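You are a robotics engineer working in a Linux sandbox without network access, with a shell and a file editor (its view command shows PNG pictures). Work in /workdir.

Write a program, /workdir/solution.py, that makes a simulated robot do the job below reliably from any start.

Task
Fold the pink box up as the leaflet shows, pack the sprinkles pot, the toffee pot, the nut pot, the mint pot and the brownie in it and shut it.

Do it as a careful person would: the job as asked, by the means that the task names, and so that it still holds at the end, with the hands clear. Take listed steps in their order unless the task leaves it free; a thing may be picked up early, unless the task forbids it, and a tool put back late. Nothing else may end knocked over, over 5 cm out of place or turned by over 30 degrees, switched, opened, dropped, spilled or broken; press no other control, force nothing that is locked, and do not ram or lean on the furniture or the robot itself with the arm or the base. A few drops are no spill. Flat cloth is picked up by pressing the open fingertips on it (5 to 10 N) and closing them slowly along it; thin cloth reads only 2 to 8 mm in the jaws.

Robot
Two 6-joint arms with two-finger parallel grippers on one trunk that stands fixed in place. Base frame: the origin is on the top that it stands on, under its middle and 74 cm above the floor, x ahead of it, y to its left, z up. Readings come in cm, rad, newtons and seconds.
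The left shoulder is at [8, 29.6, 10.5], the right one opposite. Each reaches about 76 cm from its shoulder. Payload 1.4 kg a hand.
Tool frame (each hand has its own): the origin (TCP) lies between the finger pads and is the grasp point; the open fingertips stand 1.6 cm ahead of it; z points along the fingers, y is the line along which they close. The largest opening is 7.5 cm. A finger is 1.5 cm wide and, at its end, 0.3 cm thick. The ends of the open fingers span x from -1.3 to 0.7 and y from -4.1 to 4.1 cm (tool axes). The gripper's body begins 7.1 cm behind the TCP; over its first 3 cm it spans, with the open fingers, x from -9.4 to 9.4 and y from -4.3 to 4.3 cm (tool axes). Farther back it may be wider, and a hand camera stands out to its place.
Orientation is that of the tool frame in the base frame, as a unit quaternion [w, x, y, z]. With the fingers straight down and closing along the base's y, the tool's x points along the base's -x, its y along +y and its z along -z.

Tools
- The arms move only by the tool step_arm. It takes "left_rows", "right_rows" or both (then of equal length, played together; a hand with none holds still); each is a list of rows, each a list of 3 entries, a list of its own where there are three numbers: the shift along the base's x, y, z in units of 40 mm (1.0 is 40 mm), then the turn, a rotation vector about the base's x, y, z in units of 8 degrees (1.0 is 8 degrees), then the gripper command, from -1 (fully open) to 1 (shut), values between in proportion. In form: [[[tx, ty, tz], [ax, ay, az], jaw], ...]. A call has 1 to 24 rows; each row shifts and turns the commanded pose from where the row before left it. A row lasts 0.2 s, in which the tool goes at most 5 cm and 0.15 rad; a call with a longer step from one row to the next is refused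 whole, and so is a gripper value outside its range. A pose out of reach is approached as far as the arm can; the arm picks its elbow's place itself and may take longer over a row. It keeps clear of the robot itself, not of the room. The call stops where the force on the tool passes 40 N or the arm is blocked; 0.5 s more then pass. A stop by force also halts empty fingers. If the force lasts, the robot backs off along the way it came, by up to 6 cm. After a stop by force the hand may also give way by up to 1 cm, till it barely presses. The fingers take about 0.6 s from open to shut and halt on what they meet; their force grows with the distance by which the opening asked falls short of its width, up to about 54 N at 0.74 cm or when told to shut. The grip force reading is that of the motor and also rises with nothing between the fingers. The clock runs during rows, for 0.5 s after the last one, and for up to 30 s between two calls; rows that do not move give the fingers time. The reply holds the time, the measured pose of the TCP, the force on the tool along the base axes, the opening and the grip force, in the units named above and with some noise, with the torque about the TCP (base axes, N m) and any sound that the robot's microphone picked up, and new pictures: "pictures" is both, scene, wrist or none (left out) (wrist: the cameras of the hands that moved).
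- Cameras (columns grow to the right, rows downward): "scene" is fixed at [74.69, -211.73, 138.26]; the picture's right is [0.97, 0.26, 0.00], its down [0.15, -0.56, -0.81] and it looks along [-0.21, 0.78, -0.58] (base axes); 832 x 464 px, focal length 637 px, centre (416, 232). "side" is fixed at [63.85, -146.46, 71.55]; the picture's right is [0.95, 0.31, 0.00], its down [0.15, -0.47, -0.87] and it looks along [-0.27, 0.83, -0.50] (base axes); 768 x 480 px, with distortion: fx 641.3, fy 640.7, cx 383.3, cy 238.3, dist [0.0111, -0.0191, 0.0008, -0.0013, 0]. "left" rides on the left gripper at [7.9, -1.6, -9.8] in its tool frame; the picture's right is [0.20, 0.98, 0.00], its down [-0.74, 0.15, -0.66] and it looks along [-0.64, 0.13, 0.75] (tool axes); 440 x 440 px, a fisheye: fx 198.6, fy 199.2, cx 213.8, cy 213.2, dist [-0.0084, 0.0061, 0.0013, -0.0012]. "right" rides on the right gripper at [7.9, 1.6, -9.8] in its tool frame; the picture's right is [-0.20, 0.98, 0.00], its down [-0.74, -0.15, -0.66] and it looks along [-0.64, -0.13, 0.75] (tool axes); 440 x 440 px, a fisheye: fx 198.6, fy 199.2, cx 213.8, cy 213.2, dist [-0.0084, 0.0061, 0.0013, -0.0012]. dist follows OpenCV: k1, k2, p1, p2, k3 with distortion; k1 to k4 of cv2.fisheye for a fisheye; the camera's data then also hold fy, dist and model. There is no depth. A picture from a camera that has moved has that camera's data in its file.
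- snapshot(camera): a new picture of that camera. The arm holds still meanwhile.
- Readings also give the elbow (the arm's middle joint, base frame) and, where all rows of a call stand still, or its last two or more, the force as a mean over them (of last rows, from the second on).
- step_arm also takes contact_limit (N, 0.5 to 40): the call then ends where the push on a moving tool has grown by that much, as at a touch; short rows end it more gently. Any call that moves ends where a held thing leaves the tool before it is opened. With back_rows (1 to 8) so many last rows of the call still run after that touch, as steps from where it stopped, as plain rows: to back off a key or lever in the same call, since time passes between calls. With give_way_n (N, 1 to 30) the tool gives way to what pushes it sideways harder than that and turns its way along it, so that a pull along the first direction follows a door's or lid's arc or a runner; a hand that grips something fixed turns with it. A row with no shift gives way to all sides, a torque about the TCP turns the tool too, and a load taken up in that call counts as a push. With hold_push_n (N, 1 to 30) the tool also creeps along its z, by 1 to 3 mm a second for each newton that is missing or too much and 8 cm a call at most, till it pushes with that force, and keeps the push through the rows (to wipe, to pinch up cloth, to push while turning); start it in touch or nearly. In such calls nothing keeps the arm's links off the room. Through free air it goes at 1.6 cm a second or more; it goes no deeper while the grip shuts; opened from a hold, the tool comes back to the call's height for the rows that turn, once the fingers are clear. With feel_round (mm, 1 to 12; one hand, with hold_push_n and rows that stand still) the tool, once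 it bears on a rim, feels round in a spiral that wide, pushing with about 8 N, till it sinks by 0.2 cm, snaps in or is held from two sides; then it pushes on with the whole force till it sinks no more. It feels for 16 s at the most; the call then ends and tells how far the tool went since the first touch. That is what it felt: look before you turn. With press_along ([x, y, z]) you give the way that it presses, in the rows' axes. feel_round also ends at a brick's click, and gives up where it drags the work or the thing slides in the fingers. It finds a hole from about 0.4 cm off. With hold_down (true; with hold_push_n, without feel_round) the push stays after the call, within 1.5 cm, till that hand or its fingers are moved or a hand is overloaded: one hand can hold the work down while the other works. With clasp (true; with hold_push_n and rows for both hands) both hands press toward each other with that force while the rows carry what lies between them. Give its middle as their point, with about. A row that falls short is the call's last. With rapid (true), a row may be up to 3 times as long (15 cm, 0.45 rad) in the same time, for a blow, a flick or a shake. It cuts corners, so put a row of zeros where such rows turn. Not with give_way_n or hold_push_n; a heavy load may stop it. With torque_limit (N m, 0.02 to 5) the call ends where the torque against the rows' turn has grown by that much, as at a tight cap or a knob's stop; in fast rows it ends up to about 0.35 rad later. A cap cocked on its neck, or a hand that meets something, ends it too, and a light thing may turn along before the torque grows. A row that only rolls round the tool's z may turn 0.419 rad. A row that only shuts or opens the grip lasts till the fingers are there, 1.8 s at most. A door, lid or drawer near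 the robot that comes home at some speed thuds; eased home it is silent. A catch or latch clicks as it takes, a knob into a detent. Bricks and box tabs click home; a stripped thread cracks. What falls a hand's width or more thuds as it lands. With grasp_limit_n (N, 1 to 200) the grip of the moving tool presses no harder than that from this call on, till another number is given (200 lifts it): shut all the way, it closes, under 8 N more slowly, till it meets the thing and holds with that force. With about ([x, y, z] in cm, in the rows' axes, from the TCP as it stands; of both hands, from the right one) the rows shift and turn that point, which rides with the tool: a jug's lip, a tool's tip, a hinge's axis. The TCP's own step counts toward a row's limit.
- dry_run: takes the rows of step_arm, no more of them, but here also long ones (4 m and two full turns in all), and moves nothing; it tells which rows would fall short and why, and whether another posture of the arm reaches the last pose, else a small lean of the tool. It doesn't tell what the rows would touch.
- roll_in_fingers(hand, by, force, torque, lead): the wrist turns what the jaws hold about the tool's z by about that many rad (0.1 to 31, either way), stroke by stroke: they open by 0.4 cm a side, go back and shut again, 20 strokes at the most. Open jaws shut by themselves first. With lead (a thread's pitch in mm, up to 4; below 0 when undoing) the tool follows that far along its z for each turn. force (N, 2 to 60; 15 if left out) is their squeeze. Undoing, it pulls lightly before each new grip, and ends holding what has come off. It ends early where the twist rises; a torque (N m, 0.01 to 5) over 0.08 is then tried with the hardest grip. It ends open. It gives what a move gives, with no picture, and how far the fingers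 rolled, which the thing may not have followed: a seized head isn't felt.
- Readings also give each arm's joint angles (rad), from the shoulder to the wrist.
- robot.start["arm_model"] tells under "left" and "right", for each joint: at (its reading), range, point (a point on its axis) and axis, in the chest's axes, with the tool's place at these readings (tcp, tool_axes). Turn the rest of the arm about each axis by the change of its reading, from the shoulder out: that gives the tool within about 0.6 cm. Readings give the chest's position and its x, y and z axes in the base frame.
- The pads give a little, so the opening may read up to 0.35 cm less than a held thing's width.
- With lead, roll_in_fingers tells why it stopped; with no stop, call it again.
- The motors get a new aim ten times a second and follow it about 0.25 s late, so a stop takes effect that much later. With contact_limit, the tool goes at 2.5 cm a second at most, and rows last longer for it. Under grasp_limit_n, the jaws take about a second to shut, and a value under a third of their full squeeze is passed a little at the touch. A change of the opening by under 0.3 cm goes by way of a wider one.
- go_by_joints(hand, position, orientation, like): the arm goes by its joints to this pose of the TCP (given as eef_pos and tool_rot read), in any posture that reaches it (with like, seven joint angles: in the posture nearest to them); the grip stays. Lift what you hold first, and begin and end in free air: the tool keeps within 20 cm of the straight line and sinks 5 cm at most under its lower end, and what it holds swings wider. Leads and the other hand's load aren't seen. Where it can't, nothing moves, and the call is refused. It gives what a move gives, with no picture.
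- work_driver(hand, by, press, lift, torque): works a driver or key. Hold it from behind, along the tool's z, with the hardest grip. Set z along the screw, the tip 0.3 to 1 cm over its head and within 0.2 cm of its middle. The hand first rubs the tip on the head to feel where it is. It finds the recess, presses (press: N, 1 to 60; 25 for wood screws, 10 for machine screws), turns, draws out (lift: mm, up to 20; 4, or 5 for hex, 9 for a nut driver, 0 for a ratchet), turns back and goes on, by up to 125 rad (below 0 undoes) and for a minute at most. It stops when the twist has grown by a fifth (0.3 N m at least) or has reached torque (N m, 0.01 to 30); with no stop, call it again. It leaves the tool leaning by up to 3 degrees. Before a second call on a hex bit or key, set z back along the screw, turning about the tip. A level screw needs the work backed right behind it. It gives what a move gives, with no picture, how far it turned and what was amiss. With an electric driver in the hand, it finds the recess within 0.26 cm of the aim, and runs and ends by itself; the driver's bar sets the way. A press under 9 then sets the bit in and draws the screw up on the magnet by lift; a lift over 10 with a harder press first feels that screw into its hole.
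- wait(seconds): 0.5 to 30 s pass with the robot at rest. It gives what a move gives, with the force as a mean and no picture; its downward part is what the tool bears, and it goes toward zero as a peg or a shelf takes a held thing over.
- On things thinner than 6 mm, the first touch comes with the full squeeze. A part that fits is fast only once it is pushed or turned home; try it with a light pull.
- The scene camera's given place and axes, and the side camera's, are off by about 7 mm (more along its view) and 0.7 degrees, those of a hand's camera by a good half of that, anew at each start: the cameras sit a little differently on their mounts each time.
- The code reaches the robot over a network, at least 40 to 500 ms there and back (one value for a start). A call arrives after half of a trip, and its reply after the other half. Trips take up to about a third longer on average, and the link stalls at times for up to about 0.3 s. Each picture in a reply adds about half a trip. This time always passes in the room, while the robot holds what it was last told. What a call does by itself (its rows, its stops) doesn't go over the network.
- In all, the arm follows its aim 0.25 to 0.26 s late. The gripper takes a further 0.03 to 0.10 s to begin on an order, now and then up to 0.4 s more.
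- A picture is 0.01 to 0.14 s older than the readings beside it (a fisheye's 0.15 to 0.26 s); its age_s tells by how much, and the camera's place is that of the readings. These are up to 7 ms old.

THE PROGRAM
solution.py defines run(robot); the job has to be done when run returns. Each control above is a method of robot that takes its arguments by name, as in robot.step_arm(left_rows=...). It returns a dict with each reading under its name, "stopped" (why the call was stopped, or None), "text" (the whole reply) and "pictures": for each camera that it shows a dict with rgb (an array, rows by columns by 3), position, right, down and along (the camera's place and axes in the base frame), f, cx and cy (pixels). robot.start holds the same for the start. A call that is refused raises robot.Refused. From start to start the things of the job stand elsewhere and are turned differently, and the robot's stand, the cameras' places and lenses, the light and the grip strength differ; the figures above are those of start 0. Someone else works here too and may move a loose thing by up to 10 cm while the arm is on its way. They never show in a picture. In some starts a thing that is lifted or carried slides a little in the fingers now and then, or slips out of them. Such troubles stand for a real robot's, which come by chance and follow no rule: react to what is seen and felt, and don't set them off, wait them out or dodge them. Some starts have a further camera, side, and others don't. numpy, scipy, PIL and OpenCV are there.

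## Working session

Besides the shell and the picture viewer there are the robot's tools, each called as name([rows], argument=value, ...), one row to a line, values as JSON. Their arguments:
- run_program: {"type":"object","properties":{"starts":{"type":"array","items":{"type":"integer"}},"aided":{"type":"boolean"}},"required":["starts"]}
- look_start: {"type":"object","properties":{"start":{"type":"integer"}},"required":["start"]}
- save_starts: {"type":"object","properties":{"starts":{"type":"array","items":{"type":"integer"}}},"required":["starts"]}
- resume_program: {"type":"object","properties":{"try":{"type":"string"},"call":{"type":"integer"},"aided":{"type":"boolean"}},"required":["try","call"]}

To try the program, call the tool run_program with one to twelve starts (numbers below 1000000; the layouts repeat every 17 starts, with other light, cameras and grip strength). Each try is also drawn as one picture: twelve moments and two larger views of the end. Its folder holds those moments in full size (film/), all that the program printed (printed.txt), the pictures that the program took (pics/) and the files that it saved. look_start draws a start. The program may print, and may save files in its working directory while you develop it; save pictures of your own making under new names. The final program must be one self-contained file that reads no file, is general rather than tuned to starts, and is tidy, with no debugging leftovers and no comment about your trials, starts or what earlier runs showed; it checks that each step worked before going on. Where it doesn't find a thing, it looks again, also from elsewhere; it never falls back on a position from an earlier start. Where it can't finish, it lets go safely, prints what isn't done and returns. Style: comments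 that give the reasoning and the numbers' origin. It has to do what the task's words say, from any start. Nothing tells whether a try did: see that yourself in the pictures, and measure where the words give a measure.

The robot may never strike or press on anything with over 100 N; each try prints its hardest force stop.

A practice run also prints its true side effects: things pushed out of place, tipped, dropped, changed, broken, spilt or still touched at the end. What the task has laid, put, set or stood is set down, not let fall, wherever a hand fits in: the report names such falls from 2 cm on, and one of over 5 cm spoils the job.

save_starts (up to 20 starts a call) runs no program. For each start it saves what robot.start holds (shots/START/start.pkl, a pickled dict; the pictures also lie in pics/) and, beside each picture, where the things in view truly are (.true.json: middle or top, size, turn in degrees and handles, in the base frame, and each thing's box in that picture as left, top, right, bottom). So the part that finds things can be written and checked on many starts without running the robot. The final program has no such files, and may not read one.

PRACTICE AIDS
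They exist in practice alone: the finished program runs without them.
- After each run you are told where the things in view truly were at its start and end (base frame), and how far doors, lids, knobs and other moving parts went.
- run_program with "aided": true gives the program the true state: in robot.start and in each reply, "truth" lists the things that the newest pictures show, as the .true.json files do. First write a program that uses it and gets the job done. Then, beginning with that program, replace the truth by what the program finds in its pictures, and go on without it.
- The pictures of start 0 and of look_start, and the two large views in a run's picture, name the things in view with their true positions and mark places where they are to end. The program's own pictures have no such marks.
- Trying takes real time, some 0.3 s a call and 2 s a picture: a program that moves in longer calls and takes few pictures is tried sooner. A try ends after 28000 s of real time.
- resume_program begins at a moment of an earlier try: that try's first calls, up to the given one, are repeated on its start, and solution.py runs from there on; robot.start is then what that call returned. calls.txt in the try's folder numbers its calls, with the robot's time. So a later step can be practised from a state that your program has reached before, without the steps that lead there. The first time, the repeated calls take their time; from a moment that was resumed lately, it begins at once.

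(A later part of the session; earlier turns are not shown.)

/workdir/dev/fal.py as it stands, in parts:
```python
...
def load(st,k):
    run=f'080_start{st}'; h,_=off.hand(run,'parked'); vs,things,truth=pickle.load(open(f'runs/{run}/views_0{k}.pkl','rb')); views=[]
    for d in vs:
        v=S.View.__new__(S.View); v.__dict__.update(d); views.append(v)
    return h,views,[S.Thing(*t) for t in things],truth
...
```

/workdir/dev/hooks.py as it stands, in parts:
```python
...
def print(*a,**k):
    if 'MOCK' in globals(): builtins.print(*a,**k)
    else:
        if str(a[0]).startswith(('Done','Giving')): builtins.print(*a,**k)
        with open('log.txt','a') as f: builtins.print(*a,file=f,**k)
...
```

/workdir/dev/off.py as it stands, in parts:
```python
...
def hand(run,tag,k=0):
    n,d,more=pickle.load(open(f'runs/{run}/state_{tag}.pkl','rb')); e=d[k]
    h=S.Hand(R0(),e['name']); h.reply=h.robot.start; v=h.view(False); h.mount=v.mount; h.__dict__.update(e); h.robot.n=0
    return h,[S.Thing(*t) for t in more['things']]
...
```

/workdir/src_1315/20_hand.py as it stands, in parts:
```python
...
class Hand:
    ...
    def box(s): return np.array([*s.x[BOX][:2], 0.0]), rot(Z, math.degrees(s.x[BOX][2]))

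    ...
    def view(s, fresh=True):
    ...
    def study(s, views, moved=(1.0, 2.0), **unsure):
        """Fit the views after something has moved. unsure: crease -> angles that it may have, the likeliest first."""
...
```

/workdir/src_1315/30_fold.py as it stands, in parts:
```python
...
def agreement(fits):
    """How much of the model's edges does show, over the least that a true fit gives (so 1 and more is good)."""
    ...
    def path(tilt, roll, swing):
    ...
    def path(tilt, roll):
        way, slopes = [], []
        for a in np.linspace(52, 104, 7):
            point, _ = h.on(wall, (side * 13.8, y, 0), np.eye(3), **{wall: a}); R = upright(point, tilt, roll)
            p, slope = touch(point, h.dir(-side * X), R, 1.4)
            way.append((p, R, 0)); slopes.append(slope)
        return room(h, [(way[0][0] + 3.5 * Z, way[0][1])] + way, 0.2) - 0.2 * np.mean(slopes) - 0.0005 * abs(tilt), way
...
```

```bash
cd /workdir && grep -h -E "survey|lies|  lay" runs/081_start*/log.txt | cut -c1-170 | head -90; cat src/27_things.py
```

```text
   survey [pot(30.8,14.7,-12|0.98), pot(70.5,-2.5,-12|0.97), pot(62.3,17.5,-12|0.96), brownie(65.4,10.5,122|0.96), pot(43.9,14.0,-12|0.96)]
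   survey [pot(61.5,-13.4,-12|0.98), brownie(71.0,4.2,123|0.98), pot(71.1,-2.9,-12|0.98), pot(10.8,20.8,-12|0.96), pot(84.2,3.0,-12|0.90)]
   survey [brownie(48.2,-3.1,79|0.99), pot(10.4,22.1,-12|0.96), pot(77.9,7.3,-12|0.94), pot(73.4,11.5,-12|0.93), pot(75.9,17.9,-12|0.91)]
   lies pot(10.4,22.1,0|2.89)
   lies pot(78.3,7.5,0|4.63)
   lies pot(73.9,11.7,0|3.23)
   lies pot(76.1,18.1,0|2.38)
   survey [brownie(48.1,-3.1,77|0.99), pot(10.5,22.1,-12|0.96), pot(77.9,7.4,-12|0.94), pot(73.4,11.6,-12|0.94), pot(75.9,17.9,-12|0.91)]
   lies pot(10.5,22.1,0|2.86)
   lies pot(78.2,7.4,0|4.53)
   lies pot(73.6,11.8,0|3.22)
   lies pot(76.1,18.2,0|2.47)
   survey [brownie(48.2,-3.1,79|0.99), pot(10.4,22.1,-12|0.96), pot(77.9,7.3,-12|0.94), pot(73.4,11.4,-12|0.94), pot(75.9,17.8,-12|0.91)]
   lies pot(10.4,22.1,0|2.89)
   lies pot(78.2,7.3,0|4.55)
   lies pot(73.6,11.6,0|3.24)
   lies pot(75.8,18.0,0|2.47)
   survey [brownie(48.2,-3.1,78|0.99), pot(10.4,22.1,-12|0.96), pot(77.8,7.4,-12|0.94), pot(73.4,11.5,-12|0.94), pot(75.9,17.9,-12|0.91)]
   lies pot(10.4,22.1,0|2.93)
   lies pot(78.1,7.4,0|4.48)
   lies pot(73.7,11.6,0|3.16)
   lies pot(76.1,18.1,0|2.44)
   survey [brownie(48.2,-3.1,78|0.99), pot(10.4,22.1,-12|0.96), pot(77.9,7.4,-12|0.95), pot(73.4,11.5,-12|0.94), pot(75.9,17.9,-12|0.92)]
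   lies pot(10.4,22.1,0|2.91)
   lies pot(78.3,7.5,0|4.56)
   lies pot(73.7,11.6,0|3.20)
   lies pot(76.1,18.1,0|2.48)
   survey [brownie(48.2,-3.1,79|0.99), pot(10.4,22.1,-12|0.96), pot(77.8,7.4,-12|0.95), pot(73.4,11.6,-12|0.94), pot(75.9,17.9,-12|0.91)]
   lies pot(10.4,22.1,0|2.91)
   lies pot(78.3,7.5,0|4.60)
   lies pot(73.7,11.6,0|3.22)
   lies pot(75.8,18.1,0|2.44)
   survey [pot(64.8,-5.5,-12|0.98), pot(65.9,-13.6,-12|0.98), pot(66.8,2.7,-12|0.98), brownie(55.0,16.7,57|0.97), pot(11.0,13.5,-12|0.91)]
   survey [pot(50.6,-32.0,-12|0.98), brownie(56.5,-42.1,0|0.98), pot(58.7,-16.3,-12|0.98), pot(37.5,-35.1,-12|0.96), pot(-9.4,10.1,-12|0.91)]
   survey [brownie(56.4,-42.1,1|0.98), pot(42.7,-44.0,-12|0.97), pot(35.8,-42.3,-12|0.97), pot(68.0,-16.8,-12|0.96), pot(-9.4,10.1,-12|0.91)]
   lies pot(42.7,-44.3,0|4.72)
   lies pot(35.8,-42.6,0|1.79)
   lies pot(68.1,-16.7,0|1.37)
   lies pot(-9.4,10.1,0|2.45)
   survey [brownie(51.5,-45.7,-4|0.98), pot(42.6,-44.1,-12|0.97), pot(35.7,-42.4,-12|0.96), pot(45.6,-50.4,-12|0.96), pot(-9.3,10.1,-12|0.90)]
   lies pot(42.6,-44.4,0|4.95)
   lies pot(35.7,-42.6,0|1.75)
   lies pot(45.6,-51.4,0|3.89)[0.65 0.72 0.22]
   lay pot(45.6,-51.4,0|3.05)[0.65 0.72 0.22]
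   lay pot(45.6,-51.4,0|2.70)[0.65 0.72 0.22]
   survey [brownie(51.6,-45.7,-3|0.97), pot(42.6,-44.1,-12|0.97), pot(35.7,-42.4,-12|0.96), pot(40.1,-56.0,-12|0.95), pot(-9.3,10.1,-12|0.91)]
   lies pot(42.6,-44.4,0|4.58)
   lies pot(35.9,-42.6,0|3.46)[0.3  0.93 0.22]
   lay pot(35.8,-42.5,0|3.29)[0.83 0.52 0.22]
   lay pot(35.8,-42.5,0|3.05)[0.83 0.52 0.22]
   survey [brownie(51.4,-45.8,-3|0.98), pot(42.5,-44.2,-12|0.97), pot(40.0,-56.0,-12|0.95), pot(-9.3,10.1,-12|0.90)]
   survey [brownie(51.4,-45.8,-3|0.99), pot(42.7,-44.1,-12|0.98), pot(-9.0,10.0,-12|0.94), pot(40.1,-55.7,-12|0.91), pot(67.8,-28.4,-12|0.80)]
   lies pot(42.7,-44.4,0|4.63)
   lies pot(-9.2,10.2,0|3.19)
   lies pot(40.1,-56.1,0|2.00)
   lies pot(68.0,-28.2,0|3.24)[-0.92 -0.33  0.22]
   lay pot(68.0,-28.2,0|2.78)[-0.86 -0.46  0.22]
   lay pot(68.0,-28.2,0|2.55)[-0.86 -0.46  0.22]
   survey [brownie(51.4,-45.8,-2|0.97), pot(42.5,-44.2,-12|0.97), pot(67.6,-28.4,-12|0.97), pot(40.0,-56.0,-12|0.95), pot(-9.3,10.1,-12|0.91)]
   lies pot(42.7,-44.3,0|4.75)
   lies pot(67.9,-28.4,0|2.44)
   lies pot(40.1,-56.5,0|2.04)
   lies pot(-9.3,10.1,0|2.44)
   survey [brownie(51.6,-45.7,-3|0.98), pot(42.6,-44.1,-12|0.97), pot(35.9,-42.6,-12|0.96), pot(40.1,-55.9,-12|0.95), pot(-8.8,9.9,-12|0.91)]
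   lies pot(42.6,-44.4,0|4.62)
   lies pot(36.1,-42.9,0|3.41)[0.3  0.93 0.22]
   lay pot(35.9,-42.9,0|3.30)[0.83 0.52 0.22]
   lay pot(35.9,-42.9,0|3.08)[0.83 0.52 0.22]
   survey [brownie(51.4,-45.8,-4|0.98), pot(42.5,-44.2,-12|0.97), pot(40.0,-56.1,-12|0.95), pot(-8.9,10.0,-12|0.91), pot(67.2,-29.2,-12|0.75)]
   lies pot(42.7,-44.3,0|4.82)
   lies pot(40.0,-56.4,0|2.14)
   lies pot(-8.9,10.0,0|2.29)
   lies pot(67.4,-29.4,0|2.50)[-0.1   0.97  0.22]
   lay pot(66.9,-28.9,0|3.03)[-0.86 -0.46  0.22]
   lay pot(66.9,-28.9,0|2.95)[-0.86 -0.46  0.22]
   survey [brownie(51.4,-45.7,-3|0.98), pot(42.5,-44.2,-12|0.97), pot(67.2,-28.3,-12|0.97), pot(40.0,-56.0,-12|0.95), pot(-8.8,10.0,-12|0.91)]
   lies pot(42.5,-44.5,0|4.67)
   lies pot(67.5,-28.3,0|2.47)
   lies pot(40.0,-56.4,0|2.04)
   lies pot(-8.8,10.0,0|2.36)
   survey [brownie(51.5,-45.7,-3|0.98), pot(42.6,-44.1,-12|0.97), pot(35.9,-42.9,-12|0.96), pot(40.1,-55.9,-12|0.95), pot(-8.7,9.7,-12|0.91)]
   lies pot(42.6,-44.4,0|4.63)
   lies pot(36.1,-43.1,0|3.43)[0.3  0.93 0.22]
   lay pot(35.9,-42.9,0|3.26)[0.89 0.4  0.22]
   lay pot(35.9,-42.7,0|2.97)
   survey [brownie(51.4,-45.7,-5|0.98), pot(42.6,-44.0,-12|0.97), pot(35.9,-42.8,-12|0.96), pot(40.0,-55.8,-12|0.93), pot(-8.6,9.8,-12|0.91)]
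   lies pot(42.6,-44.3,0|4.61)
   lies pot(40.1,-56.1,0|1.99)
   lies pot(-8.6,9.8,0|2.25)
   survey [brownie(51.5,-45.7,-4|0.98), pot(42.6,-44.1,-12|0.97), pot(35.9,-42.8,-12|0.96), pot(40.1,-55.9,-12|0.95), pot(-8.8,9.8,-12|0.91)]

# ---------------------------------------------------------------- finding the things to pack
HEIGHT, SIZE = {'pot': 2.7, 'brownie': 2.4}, {'pot': 4.6, 'brownie': 5.0}


class Thing:
    def __init__(s, kind, p, turn=0.0, score=0.0, axis=Z):
        s.kind, s.p, s.turn, s.score, s.axis = kind, p * [1, 1, 0], turn, score, axis

    def apart(s, other): return np.linalg.norm(s.p - other.p)

    def __repr__(s): return f'{s.kind}({.707*(s.p[0]-s.p[1]):.1f},{.707*(s.p[0]+s.p[1]):.1f},{s.turn:.0f}|{s.score:.2f})' + (f'{s.axis}' if s.axis[2] < 0.9 else '')


def outline(kind):
    """Points on the rim of a thing's white part, with their normals: a pot's round lid, or the 4.7 x 1.7 cm band on the brownie."""
    if kind == 'pot':
        normals = np.array([heading(a) for a in range(0, 360, 20)])
        return 2.3 * normals, normals
    rim = [((u, 0.85 * k, 0), k * Y) for u in (-1.8, -0.6, 0.6, 1.8) for k in (-1, 1)]
    rim += [((2.35 * k, v, 0), k * X) for v in (-0.3, 0.3) for k in (-1, 1)]
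    return np.array([r[0] for r in rim]), np.array([r[1] for r in rim])


def colours(v, uv):
    """The logarithms of red, green and blue at these pixels."""
    return np.moveaxis(np.log(sample(cv2.GaussianBlur(v.rgb.astype(np.float32), (0, 0), 0.6), uv) + 8), 2, 0)


def whiteness(r, g, b):
    """Wood is poor in blue, and the card's pink is taken off."""
    return b - 2 * np.maximum(r + b - 2 * g - 0.12, 0)


def trust(v, P, uv):
    """A view counts by its pixels per cm at these points, and no more from 5 on."""
    d = P - v.p; sharp = np.clip(v.f[0] * -d[..., 2] / np.sum(d * d, -1) / 5, 0, 1) ** 2
    return (sample(v.open, uv) * sharp * (d @ v.R[:, 2] > 0)).astype(np.float32)


def open_ground(h, P):
    """Whether these points are off the leaflet, the mast and the arms' feet."""
    feet = np.min([np.hypot(P[..., 0] - x, P[..., 1] - y) for x, y in ((0, 0), (6, 30), (6, -30))], 0)
    return (feet > 9) & (h.off_leaflet(P * [1, 1, 0]) > 1.5)


def likeness(h, views, kind, centre, half, step, turns, blur):
    """For each turn, and each place of a grid: how much of that rim is whiter within than without (1: all of it)."""
    pad = int(4.5 / step); P = ground(centre, half + pad * step, step, HEIGHT[kind]); n = len(P) - 2 * pad
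    total, weight = np.zeros((2, len(turns), n, n), np.float32); rim, normals = outline(kind)
    def shifted(points): return [np.s_[i:i + n, j:j + n] for i, j, _ in pad + np.round(points / step).astype(int)]
    def square(cm): return np.ones((int(cm / 2 / step) * 2 + 1,) * 2)
    for v in views:
        uv = v.project(P); seen = trust(v, P, uv)
        r, g, b = colours(v, uv)
        # Closing over 0.7 cm wipes out the print.
        white, red = [cv2.morphologyEx(a, cv2.MORPH_CLOSE, square(0.7)) for a in (whiteness(r, g, b), r)]
        # Unlike the leaflet's drawings, a thing has mostly wood or card round it, and the brownie has dark sides.
        wood = ((r + g - 2 * b > h.grey + 0.15) | (r + b - 2 * g > 0.17)).astype(np.float32)
        likely = np.minimum(1, sum(wood[a] for a in shifted(4.3 * outline('pot')[1])) / 9)
        if kind == 'brownie': likely *= np.clip(red - cv2.erode(np.where(seen > 0, red, 9), square(7)), 0, 1)[pad:-pad, pad:-pad]
        for k, turn in enumerate(turns):
            for pair in zip(rim - blur * normals, rim + blur * normals):
                a, b = shifted(pair @ rot(Z, turn).T); w = np.minimum(seen[a], seen[b])
                total[k] += w * likely * np.tanh((white[a] - white[b]) / 0.2); weight[k] += w
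    P = P[pad:-pad, pad:-pad]
    return total / (weight + 0.04 * len(rim)) * open_ground(h, P), P


def spot(h, views, centre, half, most, least=0.72):
    """The things within so many cm of a place, the likeliest first; most: how many of each kind there may be."""
    turns = {'pot': np.array([0]), 'brownie': np.arange(0, 180, 15)}
    maps = {kind: likeness(h, views, kind, centre, half, 0.3, turns[kind], 0.5) for kind in most}

    def share_out(kinds):
        found, free = [], 1
        for kind in kinds:
            for _ in range(most[kind]):
                score, P = maps[kind][0] * free, maps[kind][1]
                if score.max() < least: break
                k, i, j = np.unravel_index(score.argmax(), score.shape)
                found.append(Thing(kind, P[i, j], turns[kind][k], score.max()))
                free = free * (np.linalg.norm(P - P[i, j], axis=-1) > 4)
        return found

    # With a glint on it the brownie looks like a pot, so each kind gets the first choice once.
    found = max(share_out(list(most)), share_out(list(most)[::-1]), key=lambda things: sum(t.score - least for t in things))
    for t in found:
        near = t.turn + np.arange(-12, 13, 4 if t.kind == 'brownie' else 30)
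        fine, P = likeness(h, views, t.kind, t.p, 0.7, 0.07, near, 0.25)
        weight = np.maximum(fine - fine.max() + 0.03, 0)
        t.p = np.einsum('kij,ijc->c', weight, P) / weight.sum() * [1, 1, 0]
        t.turn = weight.sum((1, 2)) @ near / weight.sum()
    return sorted(found, key=lambda t: -t.score)


def find_leaflet(h, views):
    """Lay the leaflet's foot and the lower part of its ends where paper borders on wood. It is 42 cm wide."""
    def on_board(along, up): return along, 0.5 * up, up
    us, ends = np.linspace(-20, 20, 15), [(k, z) for k in (-1, 1) for z in (1, 2, 3, 4, 5)]
    within = [on_board(u, z) for u in us for z in (0.5, 1.2)] + [on_board(20.2 * k, z) for k, z in ends]
    without = [(u, -d, 0) for u in us for d in (0.5, 1.5)] + [on_board(21.6 * k, z) for k, z in ends]
    paper = [(np.where((v.yellow < h.grey + 0.18) & (v.rose < 0.12), 1, -1) * v.open).astype(np.float32) for v in views]
    foot, axes, _ = h.leaflet; sign = np.repeat([1, -1], len(within)); found = []
    feet = foot + np.array([(a, b, 0) for a in np.arange(-14, 14, 0.7) for b in np.arange(-2, 14, 0.7)]) @ axes.T
    for turn in range(-12, 13, 2):
        P = feet[:, None] + np.array(within + without) @ (rot(Z, turn) @ axes).T
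        score = sum((sample(m, v.project(P)) * ((P - v.p) @ v.R[:, 2] > 0)) @ sign for v, m in zip(views, paper))
        found.append((score.max(), feet[score.argmax()], rot(Z, turn) @ axes))
    score, foot, axes = max(found, key=lambda f: f[0]); DBG('   leaflet', round(score), foot @ table(1, 0), foot @ table(0, 1), bearing(axes[:, 0]))
    if score > len(within): h.leaflet = foot, axes, 21.3


def shows_wood(v, P, grey):
    """Whether this view shows wood or card at these points."""
    uv = v.project(P); seen = (sample(v.open, uv) > 0.99) & ((P - v.p) @ v.R[:, 2] > 0)
    return seen & ((sample(v.yellow, uv) > grey + 0.18) | (sample(v.rose, uv) > 0.15))


def bare(h, views, p, things):
    """Whether some view shows wood all over the room that a thing and the open jaws take here."""
    P = ground(p, 4.5, 0.5).reshape(-1, 3); P = P[np.linalg.norm(P - p, axis=1) < 4.6]
    wood = np.any([shows_wood(v, P, h.grey) for v in views], 0)
    for t in things: wood |= np.linalg.norm(P - t.p, axis=1) < 6
    return wood.all()
```

```bash
cd /workdir && grep -h footing runs/081_start*/log.txt; cat > /tmp/t.py <<'E'
import sys; sys.path.insert(0,'dev'); sys.path.insert(0,'.')
import pickle, numpy as np, off, solution as S, math, glob, json, io, contextlib
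for run in ('081_start94','081_start101','081_start106','081_start96'):
    h,things=off.hand(run,'there'); n0=pickle.load(open(f'runs/{run}/state_there.pkl','rb'))[0]; n1=pickle.load(open(f'runs/{run}/state_packing.pkl','rb'))[0]
    print(run,h.x[S.BOX][:2].round(1),round(math.degrees(h.x[17]),1))
    for f in sorted(glob.glob(f'runs/{run}/pics/*_right.png')):
        k=int(f.split('/')[-1][:3])
        if not n0-3<=k<=min(n1,n0+140): continue
        v=off.view(h,f); c,B=h.box()
        if np.abs(B.T@(v.tool_p-c))[:2].max()>8: continue
        x,P=h.x.copy(),h.P.copy()
        with contextlib.redirect_stdout(io.StringIO()): A=S.agreement(h.study([v],(1,2)))
        print('  ',k,(B.T@(v.tool_p-c)).round(1),'A',round(A,2),h.x[S.BOX][:2].round(1),round(math.degrees(h.x[17]),1))
        if A<0.9: h.x,h.P=x,P
E
python3 /tmp/t.py
```

```text
   footing 1.7994350282485876 1.084620768961552
   footing 1.788135593220339 0.8879294590643274
   footing 1.7205774451537164 1.1777041942604858
   footing 0.5705490366507315 1.7728108227336226
   footing 1.887005649717514 0.8788427126686371
   footing 1.847457627118644 0.5677966101694916
081_start94 [ 32.7 -36.1] 34.7
   640 [-1.   3.1 11.2] A 1.59 [ 32.7 -36. ] 34.7
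   643 [-1.1  3.  11.2] A 1.46 [ 32.7 -36.2] 34.9
   664 [ 0.1 -0.   9.3] A 1.52 [ 32.7 -36.2] 34.8
   685 [-3.9  4.1  9.5] A 1.49 [ 33.6 -38.1] 30.7
   695 [ 0.2  2.1 12. ] A 0.61 [ 34.5 -38.5] 31.0
   698 [ 0.2  2.  12. ] A 0.5 [ 33.4 -37.8] 31.3
081_start101 [ 32.8 -37.2] 33.6
   546 [-7.2 -7.6 13.9] A 0.01 [ 32.7 -37.3] 33.6
   549 [-7.2 -7.4 13.9] A 0.02 [ 32.9 -37.2] 33.5
   570 [-6.9 -7.4 13.9] A 0.01 [ 32.8 -37.2] 33.6
   573 [-6.8 -7.4 13.9] A 0.02 [ 32.6 -37.2] 33.1
   582 [-1.2  4.2 11.3] A 1.64 [ 32.8 -37.1] 33.6
   585 [-1.2  4.1 11.4] A 1.7 [ 32.8 -37.3] 33.3
   606 [0.3 0.2 9.3] A 1.59 [ 32.4 -37.6] 34.3
   630 [-3.2  4.3  9.5] A 1.66 [ 32.9 -37.3] 33.9
081_start106 [ 31.4 -36.5] 33.4
   588 [-0.5  2.7 11.5] A 1.6 [ 31.3 -36.5] 33.4
   591 [-0.4  2.7 11.5] A 1.53 [ 31.6 -36.5] 33.4
   629 [ 0.1 -0.   9.5] A 1.61 [ 31.5 -36.4] 33.5
   667 [-4.   4.1  9.4] A 1.69 [ 31.5 -36.6] 34.1
081_start96 [ 31.1 -35.9] 33.0
   615 [-0.3  2.  11.3] A 1.7 [ 33.2 -37.1] 33.2
   618 [-1.1  4.1 11.4] A 1.71 [ 33.2 -37.3] 32.8
   627 [-1.2  4.4 11.4] A 1.66 [ 31.1 -35.8] 33.1
   630 [-0.1  2.1 11.4] A 1.74 [ 31.2 -36. ] 32.9
   650 [0.4 0.2 9.1] A 1.45 [ 30.6 -36.4] 33.3
   671 [-3.3  4.2  9.4] A 1.71 [ 31.1 -36. ] 32.7
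```

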